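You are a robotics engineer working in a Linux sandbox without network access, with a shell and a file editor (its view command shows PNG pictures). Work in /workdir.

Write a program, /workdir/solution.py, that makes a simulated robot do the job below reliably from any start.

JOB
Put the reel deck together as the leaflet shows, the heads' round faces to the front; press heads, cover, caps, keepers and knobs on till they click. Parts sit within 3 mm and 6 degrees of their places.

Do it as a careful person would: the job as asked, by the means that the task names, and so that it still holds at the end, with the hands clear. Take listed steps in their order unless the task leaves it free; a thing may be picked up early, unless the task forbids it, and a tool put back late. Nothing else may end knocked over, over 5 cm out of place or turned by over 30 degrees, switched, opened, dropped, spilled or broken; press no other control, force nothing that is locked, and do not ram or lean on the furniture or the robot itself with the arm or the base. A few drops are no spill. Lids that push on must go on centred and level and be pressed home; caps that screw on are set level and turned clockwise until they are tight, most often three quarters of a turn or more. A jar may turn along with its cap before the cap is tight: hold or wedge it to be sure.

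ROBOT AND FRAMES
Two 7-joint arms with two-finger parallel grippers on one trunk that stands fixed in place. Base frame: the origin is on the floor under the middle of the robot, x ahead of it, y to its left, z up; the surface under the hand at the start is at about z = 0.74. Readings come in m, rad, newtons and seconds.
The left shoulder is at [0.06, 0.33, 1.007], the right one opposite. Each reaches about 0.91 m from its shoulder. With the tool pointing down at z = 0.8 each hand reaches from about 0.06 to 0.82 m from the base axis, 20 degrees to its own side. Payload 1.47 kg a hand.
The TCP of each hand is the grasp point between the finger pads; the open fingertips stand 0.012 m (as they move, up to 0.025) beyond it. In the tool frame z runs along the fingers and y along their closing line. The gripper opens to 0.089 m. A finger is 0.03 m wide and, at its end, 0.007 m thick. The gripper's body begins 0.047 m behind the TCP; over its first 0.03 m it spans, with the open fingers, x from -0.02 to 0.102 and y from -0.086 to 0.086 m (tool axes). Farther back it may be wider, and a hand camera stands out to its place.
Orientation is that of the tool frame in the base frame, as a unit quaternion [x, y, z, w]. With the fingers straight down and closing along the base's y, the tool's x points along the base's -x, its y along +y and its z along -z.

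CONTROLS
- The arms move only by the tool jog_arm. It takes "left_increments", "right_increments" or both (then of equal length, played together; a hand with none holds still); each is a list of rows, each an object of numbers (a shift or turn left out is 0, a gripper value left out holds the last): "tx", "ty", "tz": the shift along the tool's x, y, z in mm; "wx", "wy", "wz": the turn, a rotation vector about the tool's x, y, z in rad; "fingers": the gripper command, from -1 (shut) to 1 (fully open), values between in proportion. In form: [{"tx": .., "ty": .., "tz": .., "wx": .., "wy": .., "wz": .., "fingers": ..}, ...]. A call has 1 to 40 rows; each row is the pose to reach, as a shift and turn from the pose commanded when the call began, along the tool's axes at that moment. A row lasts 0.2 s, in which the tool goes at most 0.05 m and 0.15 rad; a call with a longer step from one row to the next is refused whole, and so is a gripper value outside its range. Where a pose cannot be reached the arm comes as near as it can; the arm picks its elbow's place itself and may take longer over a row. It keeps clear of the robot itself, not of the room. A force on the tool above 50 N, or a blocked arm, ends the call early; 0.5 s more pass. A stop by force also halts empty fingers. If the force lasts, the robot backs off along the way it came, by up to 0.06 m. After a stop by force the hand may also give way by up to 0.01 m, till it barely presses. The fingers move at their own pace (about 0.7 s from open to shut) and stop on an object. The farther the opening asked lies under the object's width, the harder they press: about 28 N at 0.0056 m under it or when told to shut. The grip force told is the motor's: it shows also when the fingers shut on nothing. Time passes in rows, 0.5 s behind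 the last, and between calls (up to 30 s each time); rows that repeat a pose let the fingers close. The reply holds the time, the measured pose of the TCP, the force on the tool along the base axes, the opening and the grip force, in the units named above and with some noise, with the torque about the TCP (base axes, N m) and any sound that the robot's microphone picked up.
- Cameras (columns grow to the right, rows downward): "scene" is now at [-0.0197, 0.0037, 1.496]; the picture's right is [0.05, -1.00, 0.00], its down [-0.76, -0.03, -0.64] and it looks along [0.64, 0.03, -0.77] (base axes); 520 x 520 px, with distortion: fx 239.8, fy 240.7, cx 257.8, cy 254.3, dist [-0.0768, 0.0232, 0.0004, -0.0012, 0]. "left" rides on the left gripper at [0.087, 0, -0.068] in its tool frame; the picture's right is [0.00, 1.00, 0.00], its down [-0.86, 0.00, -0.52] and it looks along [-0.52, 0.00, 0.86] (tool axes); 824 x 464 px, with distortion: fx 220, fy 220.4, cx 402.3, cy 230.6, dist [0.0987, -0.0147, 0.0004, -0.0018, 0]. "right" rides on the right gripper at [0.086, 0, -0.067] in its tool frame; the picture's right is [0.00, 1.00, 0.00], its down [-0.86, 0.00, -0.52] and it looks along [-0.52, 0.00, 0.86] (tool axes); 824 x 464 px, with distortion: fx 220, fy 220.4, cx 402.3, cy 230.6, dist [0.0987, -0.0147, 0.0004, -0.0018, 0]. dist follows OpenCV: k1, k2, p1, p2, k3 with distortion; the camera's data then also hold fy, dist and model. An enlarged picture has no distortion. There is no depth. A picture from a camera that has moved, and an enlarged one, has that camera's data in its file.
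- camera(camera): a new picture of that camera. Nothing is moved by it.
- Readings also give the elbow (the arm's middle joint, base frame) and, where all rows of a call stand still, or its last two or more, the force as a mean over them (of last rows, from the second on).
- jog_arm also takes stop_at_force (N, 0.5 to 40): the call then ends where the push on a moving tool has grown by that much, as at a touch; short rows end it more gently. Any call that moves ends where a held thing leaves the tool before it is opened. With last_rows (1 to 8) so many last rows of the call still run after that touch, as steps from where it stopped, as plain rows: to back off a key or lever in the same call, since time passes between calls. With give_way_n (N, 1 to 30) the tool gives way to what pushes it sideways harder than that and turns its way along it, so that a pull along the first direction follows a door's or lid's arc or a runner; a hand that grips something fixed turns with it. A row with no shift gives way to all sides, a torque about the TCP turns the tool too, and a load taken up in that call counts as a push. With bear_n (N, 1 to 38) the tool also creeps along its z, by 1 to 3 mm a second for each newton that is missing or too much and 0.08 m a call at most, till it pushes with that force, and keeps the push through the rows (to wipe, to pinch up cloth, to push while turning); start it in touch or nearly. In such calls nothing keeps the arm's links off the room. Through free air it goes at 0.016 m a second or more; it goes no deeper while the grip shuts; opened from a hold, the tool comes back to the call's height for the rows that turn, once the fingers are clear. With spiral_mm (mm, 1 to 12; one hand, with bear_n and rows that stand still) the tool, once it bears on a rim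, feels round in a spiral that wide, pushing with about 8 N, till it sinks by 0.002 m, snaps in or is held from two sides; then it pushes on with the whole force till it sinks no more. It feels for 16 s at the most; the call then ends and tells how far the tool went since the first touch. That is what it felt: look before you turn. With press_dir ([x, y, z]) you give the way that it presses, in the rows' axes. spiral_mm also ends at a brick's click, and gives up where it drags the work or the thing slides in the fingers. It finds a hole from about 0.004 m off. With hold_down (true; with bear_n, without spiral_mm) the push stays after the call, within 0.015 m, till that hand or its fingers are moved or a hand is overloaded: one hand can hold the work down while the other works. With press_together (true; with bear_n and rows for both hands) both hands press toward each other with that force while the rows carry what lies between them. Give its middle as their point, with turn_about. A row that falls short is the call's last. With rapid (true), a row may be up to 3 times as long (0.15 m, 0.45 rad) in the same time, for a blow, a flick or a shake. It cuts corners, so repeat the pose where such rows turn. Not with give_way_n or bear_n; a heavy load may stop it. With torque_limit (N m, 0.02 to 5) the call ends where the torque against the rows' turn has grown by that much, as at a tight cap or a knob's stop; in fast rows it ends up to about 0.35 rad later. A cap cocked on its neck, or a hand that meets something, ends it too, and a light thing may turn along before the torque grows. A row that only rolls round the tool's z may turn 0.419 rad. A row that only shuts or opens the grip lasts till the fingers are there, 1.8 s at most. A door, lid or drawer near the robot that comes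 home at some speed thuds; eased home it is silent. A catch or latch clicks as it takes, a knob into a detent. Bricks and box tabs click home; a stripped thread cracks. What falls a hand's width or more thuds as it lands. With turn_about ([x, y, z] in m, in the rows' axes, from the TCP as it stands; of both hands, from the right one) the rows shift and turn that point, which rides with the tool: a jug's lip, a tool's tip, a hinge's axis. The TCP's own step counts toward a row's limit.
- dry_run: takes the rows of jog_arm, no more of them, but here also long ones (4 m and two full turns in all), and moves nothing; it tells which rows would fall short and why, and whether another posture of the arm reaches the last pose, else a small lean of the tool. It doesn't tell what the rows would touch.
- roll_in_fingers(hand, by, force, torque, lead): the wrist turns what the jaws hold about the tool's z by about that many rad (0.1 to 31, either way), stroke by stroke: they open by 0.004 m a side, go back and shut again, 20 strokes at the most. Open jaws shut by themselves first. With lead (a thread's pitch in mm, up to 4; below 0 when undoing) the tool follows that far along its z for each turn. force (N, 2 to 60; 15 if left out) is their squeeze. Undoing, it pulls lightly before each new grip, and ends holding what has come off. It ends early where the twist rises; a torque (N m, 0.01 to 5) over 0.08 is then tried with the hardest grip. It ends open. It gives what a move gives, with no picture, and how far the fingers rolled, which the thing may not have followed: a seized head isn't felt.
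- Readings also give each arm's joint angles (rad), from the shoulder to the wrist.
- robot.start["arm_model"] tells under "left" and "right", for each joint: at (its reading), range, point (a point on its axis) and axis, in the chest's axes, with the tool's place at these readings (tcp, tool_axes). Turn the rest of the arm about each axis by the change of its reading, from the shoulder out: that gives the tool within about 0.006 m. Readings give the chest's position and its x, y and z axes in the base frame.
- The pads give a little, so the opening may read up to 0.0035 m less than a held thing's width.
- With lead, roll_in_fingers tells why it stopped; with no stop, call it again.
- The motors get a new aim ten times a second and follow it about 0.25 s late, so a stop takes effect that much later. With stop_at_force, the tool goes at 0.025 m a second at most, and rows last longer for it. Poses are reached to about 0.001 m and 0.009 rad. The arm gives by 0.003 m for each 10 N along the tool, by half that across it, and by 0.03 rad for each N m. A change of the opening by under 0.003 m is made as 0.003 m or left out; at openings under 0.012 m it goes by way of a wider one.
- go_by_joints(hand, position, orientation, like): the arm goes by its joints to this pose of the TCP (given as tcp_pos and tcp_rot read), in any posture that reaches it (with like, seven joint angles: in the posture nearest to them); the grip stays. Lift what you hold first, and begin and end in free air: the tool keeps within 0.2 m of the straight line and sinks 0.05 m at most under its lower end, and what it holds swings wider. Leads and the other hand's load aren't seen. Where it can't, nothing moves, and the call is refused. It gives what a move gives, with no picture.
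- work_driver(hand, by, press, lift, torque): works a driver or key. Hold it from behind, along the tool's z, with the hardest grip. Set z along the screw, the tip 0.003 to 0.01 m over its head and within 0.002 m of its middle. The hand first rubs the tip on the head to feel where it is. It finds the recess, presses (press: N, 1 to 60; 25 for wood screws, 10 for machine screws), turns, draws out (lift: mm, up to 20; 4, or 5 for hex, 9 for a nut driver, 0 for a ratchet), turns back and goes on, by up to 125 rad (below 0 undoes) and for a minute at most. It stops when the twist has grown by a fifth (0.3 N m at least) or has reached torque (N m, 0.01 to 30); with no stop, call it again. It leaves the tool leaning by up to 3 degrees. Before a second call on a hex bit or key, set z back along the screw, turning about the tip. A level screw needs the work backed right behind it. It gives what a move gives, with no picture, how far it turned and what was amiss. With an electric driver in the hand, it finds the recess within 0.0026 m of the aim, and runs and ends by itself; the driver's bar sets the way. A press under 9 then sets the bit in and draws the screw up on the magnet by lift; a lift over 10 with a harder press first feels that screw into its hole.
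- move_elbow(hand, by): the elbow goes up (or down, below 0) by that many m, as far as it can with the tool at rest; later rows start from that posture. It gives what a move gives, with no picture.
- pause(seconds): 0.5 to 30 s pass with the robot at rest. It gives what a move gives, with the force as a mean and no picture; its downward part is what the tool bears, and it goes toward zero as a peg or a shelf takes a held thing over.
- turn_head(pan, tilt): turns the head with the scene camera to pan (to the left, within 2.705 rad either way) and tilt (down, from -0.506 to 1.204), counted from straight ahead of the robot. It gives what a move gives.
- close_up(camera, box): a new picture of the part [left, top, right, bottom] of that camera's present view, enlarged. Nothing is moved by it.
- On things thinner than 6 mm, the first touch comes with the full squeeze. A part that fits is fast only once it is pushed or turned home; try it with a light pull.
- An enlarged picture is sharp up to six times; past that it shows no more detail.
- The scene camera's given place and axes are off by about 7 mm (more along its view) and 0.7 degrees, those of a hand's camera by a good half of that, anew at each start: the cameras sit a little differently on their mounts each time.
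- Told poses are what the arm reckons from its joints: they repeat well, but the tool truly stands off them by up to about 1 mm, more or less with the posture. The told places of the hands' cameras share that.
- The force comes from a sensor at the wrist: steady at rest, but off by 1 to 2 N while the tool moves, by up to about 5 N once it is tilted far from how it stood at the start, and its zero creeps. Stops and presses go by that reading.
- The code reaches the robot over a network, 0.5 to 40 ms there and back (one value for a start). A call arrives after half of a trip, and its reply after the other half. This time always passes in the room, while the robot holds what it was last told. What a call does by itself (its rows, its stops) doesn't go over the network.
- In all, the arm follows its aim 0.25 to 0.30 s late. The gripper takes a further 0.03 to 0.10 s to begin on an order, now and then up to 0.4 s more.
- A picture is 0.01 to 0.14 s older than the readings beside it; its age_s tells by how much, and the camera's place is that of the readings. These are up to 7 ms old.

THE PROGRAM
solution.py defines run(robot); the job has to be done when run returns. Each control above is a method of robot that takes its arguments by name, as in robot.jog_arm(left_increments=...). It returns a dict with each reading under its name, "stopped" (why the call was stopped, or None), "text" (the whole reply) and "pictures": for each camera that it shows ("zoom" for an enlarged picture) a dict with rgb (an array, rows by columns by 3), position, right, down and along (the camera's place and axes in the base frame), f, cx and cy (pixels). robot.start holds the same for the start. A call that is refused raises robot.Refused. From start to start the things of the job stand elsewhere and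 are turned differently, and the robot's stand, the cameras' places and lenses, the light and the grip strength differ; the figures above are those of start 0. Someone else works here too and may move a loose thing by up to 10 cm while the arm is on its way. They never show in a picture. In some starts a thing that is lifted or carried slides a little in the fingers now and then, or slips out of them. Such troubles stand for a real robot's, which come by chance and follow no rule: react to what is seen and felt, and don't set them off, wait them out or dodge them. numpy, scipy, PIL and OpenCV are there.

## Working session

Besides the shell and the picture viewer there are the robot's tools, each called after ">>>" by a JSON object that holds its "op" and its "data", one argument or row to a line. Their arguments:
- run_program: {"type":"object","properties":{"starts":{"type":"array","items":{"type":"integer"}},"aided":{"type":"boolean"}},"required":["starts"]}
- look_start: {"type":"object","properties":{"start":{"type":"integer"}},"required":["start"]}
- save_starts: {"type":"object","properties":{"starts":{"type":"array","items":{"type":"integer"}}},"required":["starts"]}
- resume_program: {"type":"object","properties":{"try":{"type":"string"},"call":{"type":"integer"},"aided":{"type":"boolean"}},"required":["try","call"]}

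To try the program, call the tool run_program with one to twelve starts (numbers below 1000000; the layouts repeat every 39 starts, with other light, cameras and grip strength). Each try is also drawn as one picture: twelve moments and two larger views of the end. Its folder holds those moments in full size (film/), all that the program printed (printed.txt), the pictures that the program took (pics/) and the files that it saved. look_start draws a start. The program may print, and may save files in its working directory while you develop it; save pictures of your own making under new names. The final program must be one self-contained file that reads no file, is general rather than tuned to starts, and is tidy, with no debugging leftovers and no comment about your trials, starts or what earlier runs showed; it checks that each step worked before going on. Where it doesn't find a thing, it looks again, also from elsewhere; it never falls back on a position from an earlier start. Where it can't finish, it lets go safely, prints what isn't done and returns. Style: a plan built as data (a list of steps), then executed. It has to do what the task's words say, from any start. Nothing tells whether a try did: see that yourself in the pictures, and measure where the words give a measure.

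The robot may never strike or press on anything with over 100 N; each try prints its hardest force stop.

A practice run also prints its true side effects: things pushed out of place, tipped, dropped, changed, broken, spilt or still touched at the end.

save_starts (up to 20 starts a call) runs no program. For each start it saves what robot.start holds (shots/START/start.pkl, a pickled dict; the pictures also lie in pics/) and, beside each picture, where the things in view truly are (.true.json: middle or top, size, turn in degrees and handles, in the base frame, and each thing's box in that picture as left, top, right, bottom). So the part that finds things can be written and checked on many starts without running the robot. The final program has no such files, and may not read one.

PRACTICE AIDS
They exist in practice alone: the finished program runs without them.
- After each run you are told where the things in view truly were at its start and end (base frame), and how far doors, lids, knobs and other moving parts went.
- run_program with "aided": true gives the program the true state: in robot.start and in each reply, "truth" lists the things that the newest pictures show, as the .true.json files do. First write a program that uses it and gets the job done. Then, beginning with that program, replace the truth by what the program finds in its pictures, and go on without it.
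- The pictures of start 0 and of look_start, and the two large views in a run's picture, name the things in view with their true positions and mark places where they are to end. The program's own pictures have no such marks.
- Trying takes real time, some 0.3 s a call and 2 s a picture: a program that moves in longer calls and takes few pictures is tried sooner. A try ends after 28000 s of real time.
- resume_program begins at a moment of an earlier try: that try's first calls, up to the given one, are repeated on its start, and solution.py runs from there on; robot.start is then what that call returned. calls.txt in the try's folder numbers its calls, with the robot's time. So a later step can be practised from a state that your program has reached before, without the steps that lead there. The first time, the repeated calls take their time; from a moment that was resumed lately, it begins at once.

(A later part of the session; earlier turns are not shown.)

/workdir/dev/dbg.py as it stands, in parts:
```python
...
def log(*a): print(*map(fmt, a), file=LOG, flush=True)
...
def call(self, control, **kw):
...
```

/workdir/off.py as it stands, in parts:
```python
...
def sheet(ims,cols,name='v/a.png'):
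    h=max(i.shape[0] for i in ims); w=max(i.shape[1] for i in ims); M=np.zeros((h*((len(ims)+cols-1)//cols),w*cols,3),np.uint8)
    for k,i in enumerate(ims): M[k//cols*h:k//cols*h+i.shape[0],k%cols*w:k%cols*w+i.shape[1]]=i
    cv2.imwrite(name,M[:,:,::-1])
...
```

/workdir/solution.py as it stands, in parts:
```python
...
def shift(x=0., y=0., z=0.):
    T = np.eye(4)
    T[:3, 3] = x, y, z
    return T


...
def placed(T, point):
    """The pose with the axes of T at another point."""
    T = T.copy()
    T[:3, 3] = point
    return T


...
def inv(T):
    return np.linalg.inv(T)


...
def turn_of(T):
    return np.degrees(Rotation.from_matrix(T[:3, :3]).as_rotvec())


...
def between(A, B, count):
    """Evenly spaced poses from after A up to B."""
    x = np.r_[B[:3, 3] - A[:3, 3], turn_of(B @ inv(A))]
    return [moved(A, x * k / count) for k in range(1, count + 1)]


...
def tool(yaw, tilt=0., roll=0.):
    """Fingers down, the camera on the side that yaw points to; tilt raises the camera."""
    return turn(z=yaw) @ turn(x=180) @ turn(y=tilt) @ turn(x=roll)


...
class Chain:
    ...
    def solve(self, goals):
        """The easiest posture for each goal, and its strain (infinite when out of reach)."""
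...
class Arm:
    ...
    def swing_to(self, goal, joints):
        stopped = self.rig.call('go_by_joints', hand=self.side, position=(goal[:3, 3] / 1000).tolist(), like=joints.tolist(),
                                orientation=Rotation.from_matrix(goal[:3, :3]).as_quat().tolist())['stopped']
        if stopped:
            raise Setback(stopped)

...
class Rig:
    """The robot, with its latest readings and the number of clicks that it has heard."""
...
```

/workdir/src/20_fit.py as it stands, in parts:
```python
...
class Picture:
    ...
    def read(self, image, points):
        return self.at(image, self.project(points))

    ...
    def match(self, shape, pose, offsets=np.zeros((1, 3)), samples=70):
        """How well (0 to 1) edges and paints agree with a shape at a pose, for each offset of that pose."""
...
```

```bash
cd /workdir; ls runs/011_start2/pics | head -80 | tr '\n' ' '; echo; grep -n -E '^load|left the tool|^plan|SETBACK' runs/011_start2/log.txt | cut -c1-220;  grep -n -E '^load|left the tool|^plan|SETBACK' runs/011_start0/log.txt | cut -c1-220
```

```text
000_left.json 000_left.png 000_right.json 000_right.png 000_scene.json 000_scene.png 004_zoom.json 004_zoom.png 005_zoom.json 005_zoom.png 006_zoom.json 006_zoom.png 007_zoom.json 007_zoom.png 008_zoom.json 008_zoom.png 009_zoom.json 009_zoom.png 010_zoom.json 010_zoom.png 011_zoom.json 011_zoom.png 012_zoom.json 012_zoom.png 016_zoom.json 016_zoom.png 019_zoom.json 019_zoom.png 023_zoom.json 023_zoom.png 026_zoom.json 026_zoom.png 030_zoom.json 030_zoom.png 035_zoom.json 035_zoom.png 038_zoom.json 038_zoom.png 042_zoom.json 042_zoom.png 045_zoom.json 045_zoom.png 049_zoom.json 049_zoom.png 055_zoom.json 055_zoom.png 059_zoom.json 059_zoom.png 066_zoom.json 066_zoom.png 081_zoom.json 081_zoom.png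 090_zoom.json 090_zoom.png 091_zoom.json 091_zoom.png 092_zoom.json 092_zoom.png 093_zoom.json 093_zoom.png 094_zoom.json 094_zoom.png 095_zoom.json 095_zoom.png 096_zoom.json 096_zoom.png 097_zoom.json 097_zoom.png 098_zoom.json 098_zoom.png 103_zoom.json 103_zoom.png 106_zoom.json 106_zoom.png 110_zoom.json 110_zoom.png 125_zoom.json 125_zoom.png 136_zoom.json 136_zoom.png 
75:plan right (637,-454,782 y16 t-31) -> (507,-57,771 y30 t59) hold [24.24, -0.0, 31.99] lift 0.00 cost 6.99 False
92:SETBACK go_by_joints was refused: it found no way there; nothing moved
97:load 0.44 [-0.17 -0.17  0.  ] [ 0.1 -0.1  0.1] 0.81 [ -3.4   -1.49 -13.66] [  5.8 -22.8  -0.3] tool [-0.18, 0.12, 0.1] SLID
142:plan right (630,-446,784 y6 t-28) -> (500,-172,769 y0 t59) hold [27.54, -0.0, 29.28] lift 0.00 cost 8.27 False
157:SETBACK go_by_joints was refused: it found no way there; nothing moved
163:load 0.76 [ 1.32 -1.03 -0.03] [-0.1  0.4 -0.4] 0.82 [ 0.28 -1.21 -1.12] [ 0.4 -0.2 -0.6] tool [1.06, 1.28, -0.22] 
211:plan right (627,-445,784 y6 t-28) -> (514,-148,769 y-60 t59) hold [27.54, -0.0, 29.28] lift 0.00 cost 10.51 False
222:   #141 260.3 go_ r  [517.1, -152.2, 844.7] F [-0.1, 0.1, 0.4] w0.0 q [0.8, 0.5, -0.1, 2.0, -1.0, 1.3, 2.5] stopped (right hand): the held thing left the tool; the commanded pose is now the measured one
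223:SETBACK stopped (right hand): the held thing left the tool; the commanded pose is now the measured one
264:plan right (512,-140,772 y-58 t60) -> (628,-13,831 y179 t-29) hold [-23.52, 0.0, 36.74] lift 0.00 cost 9.34 True
281:SETBACK go_by_joints was refused: it found no way there; nothing moved
287:load 0.73 [-0.31 -1.33 -0.  ] [-0.1 -0.   0.2] 0.76 [ 0.4  -2.13 -4.31] [ 1.8  1.  -0.6] tool [0.48, 0.94, 0.87] SLID
334:plan right (509,-137,772 y-58 t60) -> (628,-13,831 y179 t-29) hold [-23.52, 0.0, 36.74] lift 0.00 cost 9.03 True
351:SETBACK go_by_joints was refused: it found no way there; nothing moved
357:load 0.74 [ 0.23 -1.63  0.  ] [0.1 0.1 0.4] 0.75 [ 0.52 -1.86 -1.67] [0.2 0.2 0.7] tool [0.75, 0.63, 1.32] 
404:plan right (513,-140,771 y121 t-30) -> (508,-56,771 y30 t59) hold [-22.94, 0.0, 31.24] lift 0.00 cost 7.98 False
421:SETBACK go_by_joints was refused: it found no way there; nothing moved
426:load 0.40 [-0.31  0.28 -0.01] [-0.1 -0.1 -0.3] 0.65 [  1.2   -2.8  -13.67] [21.3 10.6 -0.9] tool [0.35, -0.13, -0.19] SLID
474:plan right (510,-134,771 y121 t-41) -> (505,-172,771 y0 t50) hold [-22.86, 0.0, 31.96] lift 0.00 cost 11.84 False
491:SETBACK go_by_joints was refused: it found no way there; nothing moved
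496:load 0.55 [-0.01 -0.04  0.  ] [ 0.  0. -0.] 0.82 [ 3.2  -4.76 -9.36] [13.   7.3 -0.8] tool [-0.02, -0.03, 0.02] SLID
542:plan right (504,-125,772 y-57 t60) -> (628,-13,831 y179 t-29) hold [-23.52, 0.0, 36.74] lift 0.00 cost 9.10 True
559:SETBACK go_by_joints was refused: it found no way there; nothing moved
565:load 0.75 [-0.13 -1.42 -0.  ] [-0.1 -0.1 -0.5] 0.74 [-0.03 -1.65 -1.2 ] [ 0.1 -0.4 -0.6] tool [0.56, 0.87, 0.98] 
612:plan right (504,-124,772 y-58 t60) -> (628,-13,831 y179 t-29) hold [-23.52, 0.0, 36.74] lift 0.00 cost 9.69 True
629:SETBACK go_by_joints was refused: it found no way there; nothing moved
635:load 0.73 [-0.1  -0.85  0.  ] [-0.1 -0.   0.5] 0.73 [ 0.09 -0.85 -0.13] [-0.3 -0.5  0.8] tool [0.34, 0.53, 0.58] 
682:plan right (505,-122,772 y-57 t60) -> (628,-13,831 y179 t-29) hold [-23.52, 0.0, 36.74] lift 0.00 cost 9.42 True
696:SETBACK go_by_joints was refused: it found no way there; nothing moved
702:load 0.75 [-0.17 -1.71  0.  ] [ 0.   0.  -0.2] 0.76 [ 0.27 -1.89 -1.81] [0.3 0.1 0.3] tool [0.67, 1.04, 1.19] 
748:plan right (505,-121,772 y-58 t60) -> (628,-13,831 y179 t-29) hold [-23.52, 0.0, 36.74] lift 0.00 cost 8.72 True
765:SETBACK go_by_joints was refused: it found no way there; nothing moved
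771:load 0.74 [ 0.08 -1.29 -0.  ] [-0.1 -0.1  0.1] 0.76 [ 0.12 -1.54 -1.26] [ 0.2 -0.1  0.2] tool [0.56, 0.61, 0.99] 
818:plan right (508,-125,771 y121 t-40) -> (528,-195,771 y90 t50) hold [-22.86, 0.0, 31.96] lift 0.00 cost 10.36 False
836:load 0.78 [ 0.93  0.93 -0.01] [ 0.   0.1 -0.4] 0.87 [ 0.5   8.72 -2.17] [15.3  0.9  0.2] tool [0.6, 0.93, 0.72] SLID
75:plan right (533,-366,781 y97 t-29) -> (411,27,771 y-60 t59) hold [22.94, -0.0, 31.24] lift 0.00 cost 4.57 False
90:SETBACK go_by_joints was refused: it found no way there; nothing moved
93:   #64 108.3 jog r  [533.2, -367.1, 797.0] F [0.7, -0.3, -0.2] w0.0 q [0.2, 0.3, -0.1, 2.2, -0.8, 0.8, -1.0] stopped in row 1 (right hand): the held thing left the tool; the commanded pose is now the measured one
134:plan right (541,-367,783 y99 t-27) -> (403,7,771 y0 t59) hold [24.24, -0.0, 31.99] lift 0.00 cost 7.97 False
141:plan right (543,-368,784 y102 t-30) -> (399,7,769 y0 t59) hold [27.54, -0.0, 29.28] lift 0.00 cost 8.82 False
155:SETBACK go_by_joints was refused: it found no way there; nothing moved
161:load 0.69 [ 0.74  0.35 -0.02] [-0.3 -0.  -0. ] 0.79 [ 0.73 -0.21 -1.1 ] [ 0.8  1.2 -0.5] tool [0.15, 0.75, -0.31] 
209:plan right (540,-369,784 y102 t-30) -> (444,-214,778 y-29 t59) hold [27.54, -0.0, 29.28] lift 0.00 cost 11.10 False
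226:SETBACK go_by_joints was refused: it found no way there; nothing moved
232:load 0.67 [-0.26  0.69 -0.01] [-0.1 -0.  -0.1] 0.79 [ -2.51  -1.76 -12.03] [22.6  2.  -6.8] tool [0.64, -0.19, -0.32] SLID
278:plan right (542,-368,785 y110 t-28) -> (413,31,769 y-60 t59) hold [27.54, -0.0, 29.28] lift 0.00 cost 10.90 False
295:SETBACK go_by_joints was refused: it found no way there; nothing moved
300:load 0.63 [-0.58  0.6  -0.01] [-0.1 -0.1  0. ] 0.79 [ 1.09 -0.51 -0.67] [-0.5 -0.6  0.1] tool [0.69, -0.4, -0.27] SLID
347:plan right (539,-364,784 y112 t-29) -> (400,-116,773 y0 t59) hold [26.84, -0.0, 33.49] lift 0.00 cost 13.36 False
364:SETBACK go_by_joints was refused: it found no way there; nothing moved
370:load 0.67 [-0.29  0.52 -0.01] [-0.  -0.1 -0.1] 0.80 [ 1.95 -5.69 -2.08] [-0.4 -2.3 -0. ] tool [0.52, -0.13, -0.25] SLID
417:plan right (537,-358,784 y114 t-28) -> (400,7,773 y0 t59) hold [26.84, -0.0, 33.49] lift 0.00 cost 12.33 False
434:SETBACK go_by_joints was refused: it found no way there; nothing moved
440:load 0.70 [ 0.6   1.29 -0.02] [-0.2 -0.  -0.1] 0.80 [ -1.83  -4.13 -13.24] [22.1  7.  -6.4] tool [0.8, 0.92, -0.72] SLID
486:plan right (532,-352,784 y126 t-26) -> (414,-139,768 y59 t59) hold [26.24, -0.0, 28.53] lift 0.00 cost 10.12 False
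503:SETBACK go_by_joints was refused: it found no way there; nothing moved
508:load 0.66 [ 0.59  0.74 -0.02] [-0.2 -0.1 -0.5] 0.78 [ -1.96  -1.95 -11.34] [19.8 10.7 -7.1] tool [0.2, 0.85, -0.37] SLID
554:SETBACK there is no way to take the erase head to its place
593:SETBACK there is no way to take the erase head to its place
632:SETBACK there is no way to take the erase head to its place
671:plan right (516,-350,782 y-46 t56) -> (541,31,833 y-89 t-29) hold [-0.0, -20.92, 38.24] lift 0.00 cost 8.62 True
678:SETBACK there is no way to take the erase head to its place
718:plan right (521,-357,780 y129 t-26) -> (417,25,769 y-59 t59) hold [-0.0, -20.34, 29.74] lift 0.00 cost 11.26 False
734:SETBACK there is no way to take the erase head to its place
```

```bash
cd /workdir; cat > t14.py <<'E'
exec(open('off.py').read())
import re
ims=[]
for s in (2,0):
    L=open(f'runs/011_start{s}/log.txt').read().split('\n'); fs=sorted(glob.glob(f'runs/011_start{s}/pics/*_zoom.png'),key=lambda f:int(f.split('/')[-1].split('_')[0]))
    k=-1;n=0
    for i,l in enumerate(L):
        if re.match(r'   #\d+ pic',l): k+=1
        if l.startswith('load') and n<4:
            n+=1; im=cv2.imread(fs[k])[::-1,::-1]; print(fs[k],l[:90]); ims.append(cv2.resize(np.clip(im*1.2,0,255).astype(np.uint8)[:,:,::-1],None,fx=.6,fy=.6,interpolation=cv2.INTER_AREA))
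sheet(ims,3)
E
python t14.py
```

```text
runs/011_start2/pics/081_zoom.png load 0.44 [-0.17 -0.17  0.  ] [ 0.1 -0.1  0.1] 0.81 [ -3.4   -1.49 -13.66] [  5.8 -22.8  -
runs/011_start2/pics/125_zoom.png load 0.76 [ 1.32 -1.03 -0.03] [-0.1  0.4 -0.4] 0.82 [ 0.28 -1.21 -1.12] [ 0.4 -0.2 -0.6] t
runs/011_start2/pics/204_zoom.png load 0.73 [-0.31 -1.33 -0.  ] [-0.1 -0.   0.2] 0.76 [ 0.4  -2.13 -4.31] [ 1.8  1.  -0.6] t
runs/011_start2/pics/249_zoom.png load 0.74 [ 0.23 -1.63  0.  ] [0.1 0.1 0.4] 0.75 [ 0.52 -1.86 -1.67] [0.2 0.2 0.7] tool [0
runs/011_start0/pics/120_zoom.png load 0.69 [ 0.74  0.35 -0.02] [-0.3 -0.  -0. ] 0.79 [ 0.73 -0.21 -1.1 ] [ 0.8  1.2 -0.5] t
runs/011_start0/pics/168_zoom.png load 0.67 [-0.26  0.69 -0.01] [-0.1 -0.  -0.1] 0.79 [ -2.51  -1.76 -12.03] [22.6  2.  -6.8
runs/011_start0/pics/212_zoom.png load 0.63 [-0.58  0.6  -0.01] [-0.1 -0.1  0. ] 0.79 [ 1.09 -0.51 -0.67] [-0.5 -0.6  0.1] t
runs/011_start0/pics/258_zoom.png load 0.67 [-0.29  0.52 -0.01] [-0.  -0.1 -0.1] 0.80 [ 1.95 -5.69 -2.08] [-0.4 -2.3 -0. ] t
```

View /workdir/v/a.png

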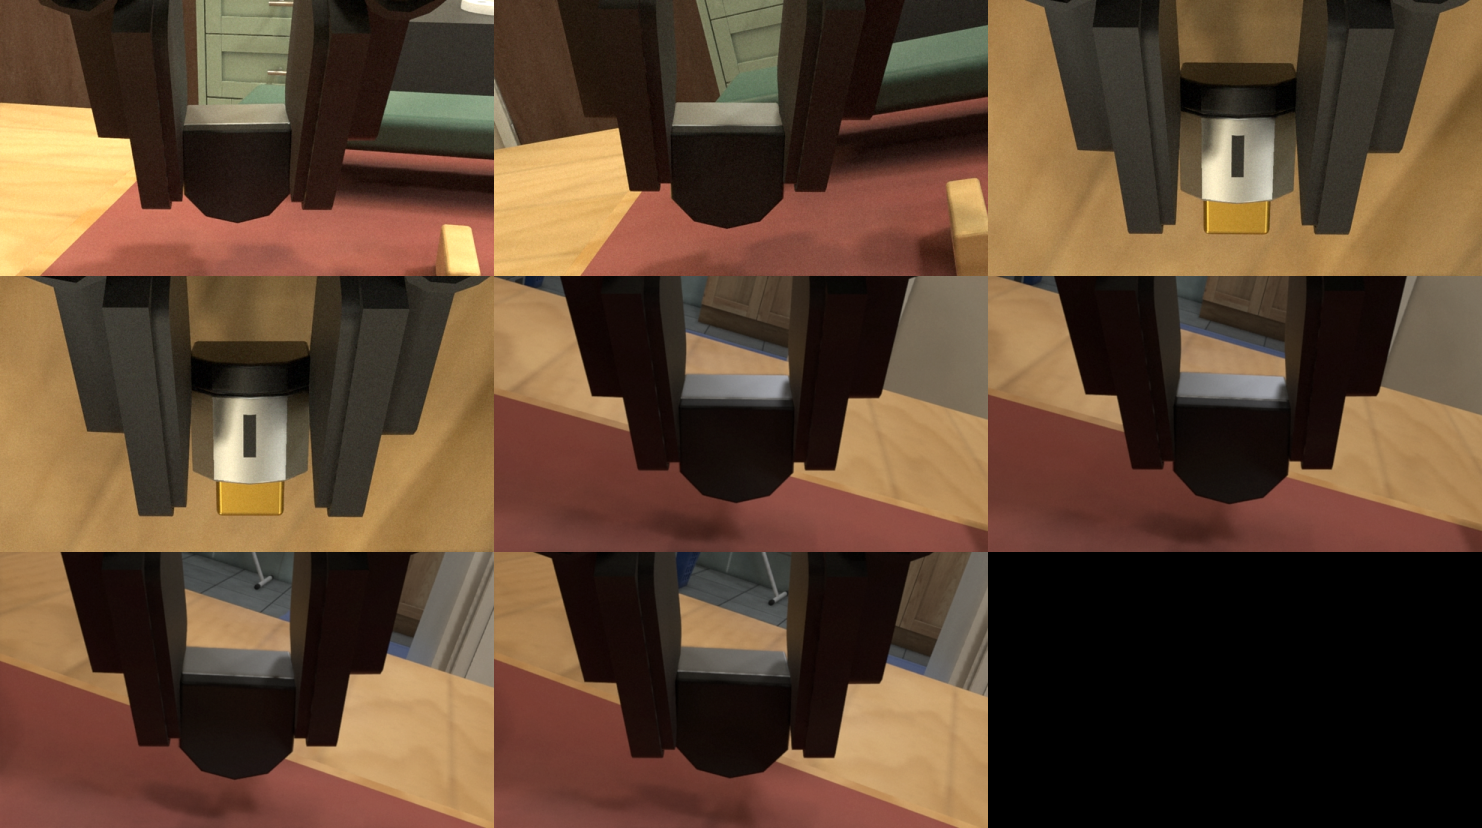

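```bash
cd /workdir; cat > dev/e6.py <<'E'

def run(robot):
    rig = Rig(robot); L, R = rig.arms
    L.swing_to(L.home, L.chain.solve(L.home)[0][0])
    out = open('out.txt', 'w')
    for G in (placed(tool(-90), [550, -100, 900]), placed(tool(150, -25), [600, -50, 900])):
        R.swing_to(G, R.chain.solve(G)[0][0]); aim = G.copy()
        def go(T, tag, n=1, rest=0, **kw):
            nonlocal aim
            P = between(aim, T, n); P += P[-1:] * rest
            rows = [dict(zip(('tx', 'ty', 'tz', 'wx', 'wy', 'wz'), np.r_[X[:3, 3], np.radians(turn_of(X))].tolist())) for X in inv(aim) @ np.array(P)]
            rig.call('jog_arm', right_increments=rows, **kw); aim = T; say(tag)
        def say(tag): print(tag, '%.1f' % rig.state['t'], (R.pose - aim)[:3, 3].round(2), turn_of(R.pose @ inv(aim)).round(2), file=out)
        say('swing')
        for k in range(3): rig.call('pause', seconds=0.5); say('pause')
        for k in range(4): go(aim, 'zero')
        for k in range(2):
            go(shift(z=-20) @ aim, 'down'); rig.call('pause', seconds=0.5); say('pause')
            go(shift(z=20) @ aim, 'up rest2', rest=2); rig.call('pause', seconds=0.5); say('pause')
        for k in range(4): go(shift(0.5, 0, 0) @ aim, 'x+.5')
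        for k in range(4): go(shift(z=-4) @ aim, 'feel', stop_at_force=5)
        for k in range(3): go(shift(z=-4) @ aim, 'slow', n=4)
        go(shift(30, 30, 40) @ aim, 'far', n=2); rig.call('pause', seconds=0.5); say('pause')
        go(aim, 'zero')
    out.close()
E
cat src/[0-6]*.py dev/dbg.py dev/e6.py > solution.py
```

```text
(no output)
```

>>> {"op": "run_program", "data": {
  "starts": [0],
  "aided": true
}}

```text
start 0: the program ran to its end; ended at 67 s after 61 calls; force stops 0; side effects: none; picture: runs/012_start0/film.png
truly, at the start (base frame, m): reel deck middle [0.591, 0.015, 0.792], turned -90.0 degrees; reel platter middle [0.656, 0.218, 0.755], turned -180.0 degrees; full reel middle [0.645, 0.369, 0.76], turned -92.0 degrees; guide roller middle [0.487, 0.416, 0.756], turned -67.0 degrees; reel platter middle [0.686, -0.222, 0.755], turned -90.0 degrees; empty reel middle [0.652, -0.357, 0.76], turned -90.0 degrees; guide roller middle [0.639, 0.458, 0.752], turned 14.0 degrees; pinch roller middle [0.478, 0.231, 0.756], turned -172.0 degrees; reel keeper middle [0.591, 0.27, 0.758], turned -86.0 degrees; black knob middle [0.514, 0.295, 0.758], turned 144.0 degrees; reel keeper middle [0.57, -0.187, 0.758], turned 86.0 degrees; black knob middle [0.436, 0.452, 0.758], turned -9.0 degrees; roller cap middle [0.499, 0.332, 0.755], turned -12.0 degrees; roller cap middle [0.526, 0.383, 0.755], turned -85.0 degrees; roller cap middle [0.524, 0.449, 0.755], turned -3.0 degrees; erase head middle [0.534, -0.384, 0.758], turned -173.0 degrees
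truly, at the end (base frame, m): reel deck middle [0.591, 0.015, 0.792], turned -90.0 degrees; reel platter middle [0.656, 0.218, 0.755], turned -180.0 degrees; full reel middle [0.645, 0.369, 0.76], turned -92.0 degrees; guide roller middle [0.487, 0.416, 0.756], turned -67.0 degrees; reel platter middle [0.686, -0.222, 0.755], turned -90.0 degrees; empty reel middle [0.652, -0.357, 0.76], turned -90.0 degrees; guide roller middle [0.639, 0.458, 0.752], turned 14.0 degrees; pinch roller middle [0.478, 0.231, 0.756], turned -172.0 degrees; reel keeper middle [0.591, 0.27, 0.758], turned -86.0 degrees; black knob middle [0.514, 0.295, 0.758], turned 144.0 degrees; reel keeper middle [0.57, -0.187, 0.758], turned 86.0 degrees; black knob middle [0.436, 0.452, 0.758], turned -9.0 degrees; roller cap middle [0.499, 0.332, 0.755], turned -12.0 degrees; roller cap middle [0.526, 0.383, 0.755], turned -85.0 degrees; roller cap middle [0.524, 0.449, 0.755], turned -3.0 degrees; erase head middle [0.534, -0.384, 0.758], turned -173.0 degrees
```

```bash
cd /workdir; cat runs/012_start0/out.txt
```

```text
swing 8.7 [ 0.4 -0.2  0.1] [ 0. -0. -0.]
pause 9.7 [0.  0.3 0.3] [ 0.   -0.16  0.16]
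pause 10.7 [0.  0.3 0.2] [ 0.   -0.16  0.16]
pause 11.7 [0.  0.3 0.3] [ 0.   -0.16  0.16]
zero 12.4 [0.  0.3 0.3] [ 0.   -0.16  0.16]
zero 13.2 [0.  0.3 0.3] [ 0.   -0.16  0.16]
zero 13.9 [0.  0.3 0.3] [ 0.   -0.16  0.16]
zero 14.7 [0.  0.3 0.3] [ 0.   -0.16  0.16]
down 15.6 [-0.2 -0.5 -0.6] [ 0.   -0.16  0.16]
pause 16.6 [-0.2 -0.5 -0.3] [ 0.   -0.16  0.16]
up rest2 17.8 [-0.4 -0.1  0.5] [ 0.   -0.16  0.16]
pause 18.8 [-0.4 -0.1  0.2] [ 0.   -0.16  0.16]
down 19.5 [0.4 0.  0.4] [ 0.   -0.16  0.16]
pause 20.5 [ 0.3 -0.1  0.2] [ 0.   -0.16  0.16]
up rest2 21.6 [-0.3  0.4 -0.1] [ 0.   -0.16  0.16]
pause 22.6 [-0.2  0.3 -0.3] [ 0.   -0.16  0.16]
x+.5 23.4 [ 0.3  0.1 -0.5] [ 0.   -0.16  0.16]
x+.5 24.2 [-0.2  0.2 -0.3] [ 0.   -0.16  0.16]
x+.5 24.9 [ 0.1  0.1 -0.3] [ 0.   -0.16  0.16]
x+.5 25.7 [-0.3  0.2 -0.1] [ 0.   -0.16  0.16]
feel 26.4 [-0.1  0.5  0.3] [ 0.   -0.16  0.16]
feel 27.2 [ 0.2  0.1 -0.1] [ 0.   -0.16  0.16]
feel 27.9 [-0.1  0.3 -0.1] [ 0.   -0.    0.16]
feel 28.7 [ 0.1  0.3 -0.2] [ 0.   -0.16  0.16]
slow 30.0 [0.1 0.4 0.4] [ 0.   -0.16  0.16]
slow 31.4 [ 0.1  0.2 -0.3] [ 0.   -0.    0.16]
slow 32.7 [ 0.2  0.5 -0.3] [ 0.   -0.    0.16]
far 33.7 [-0.4  0.4 -0.2] [ 0.   -0.    0.16]
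pause 34.7 [-0.4  0.1 -0.2] [ 0.   -0.16  0.16]
zero 35.4 [-0.4  0.1 -0.3] [ 0.   -0.16  0.16]
swing 40.3 [0.3 0.4 0. ] [-0.04 -0.1   0.08]
pause 41.3 [ 0.3  0.2 -0.1] [-0.02 -0.1  -0.03]
pause 42.4 [ 0.3  0.2 -0.1] [-0.02 -0.1  -0.03]
pause 43.4 [ 0.2  0.3 -0.1] [-0.02 -0.1  -0.03]
zero 44.1 [ 0.3  0.2 -0.1] [-0.02 -0.1  -0.03]
zero 44.9 [ 0.2  0.3 -0.1] [-0.02 -0.1  -0.03]
zero 45.6 [ 0.3  0.2 -0.1] [-0.02 -0.1  -0.03]
zero 46.4 [ 0.2  0.3 -0.1] [-0.02 -0.1  -0.03]
down 47.2 [-0.4  0.   0.3] [ 0.09 -0.13 -0.  ]
pause 48.2 [-0.3 -0.1  0.2] [-0.02 -0.1  -0.03]
up rest2 49.4 [-0.1  0.   0.5] [ 0.09 -0.13 -0.  ]
pause 50.4 [-0.2 -0.1  0.2] [-0.02 -0.1  -0.03]
down 51.2 [0.4 0.  0.5] [-0.02 -0.1  -0.03]
pause 52.2 [ 0.2 -0.1  0.5] [-0.02 -0.1  -0.03]
up rest2 53.3 [-0.4 -0.2  0. ] [-0.02 -0.1  -0.03]
pause 54.3 [-0.5 -0.2 -0.1] [-0.02 -0.1  -0.03]
x+.5 55.1 [-0.2 -0.3 -0.3] [-0.02 -0.1  -0.03]
x+.5 55.8 [-0.7 -0.3 -0.2] [-0.02 -0.1  -0.03]
x+.5 56.6 [-0.2 -0.1 -0.3] [-0.02 -0.1  -0.03]
x+.5 57.3 [ 0.5 -0.2 -0.4] [-0.02 -0.1  -0.03]
feel 58.1 [ 0.5 -0.1 -0.5] [-0.02 -0.1  -0.03]
feel 58.8 [-0.2 -0.1 -0.2] [-0.02 -0.1  -0.03]
feel 59.6 [ 0.1 -0.2 -0.1] [-0.02 -0.1  -0.03]
feel 60.3 [ 0.2  0.  -0.4] [-0.02 -0.1  -0.03]
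slow 61.7 [ 0.3  0.  -0.2] [-0.02 -0.1  -0.03]
slow 63.0 [ 0.2 -0.1  0.4] [-0.02 -0.1  -0.03]
slow 64.4 [ 0.4  0.  -0.1] [-0.02 -0.1  -0.03]
far 65.5 [ 0.   0.3 -0.4] [-0.02 -0.1  -0.03]
pause 66.5 [-0.1  0.2  0. ] [-0.02 -0.1  -0.03]
zero 67.2 [-0.1  0.2 -0.1] [-0.02 -0.1  -0.03]
```

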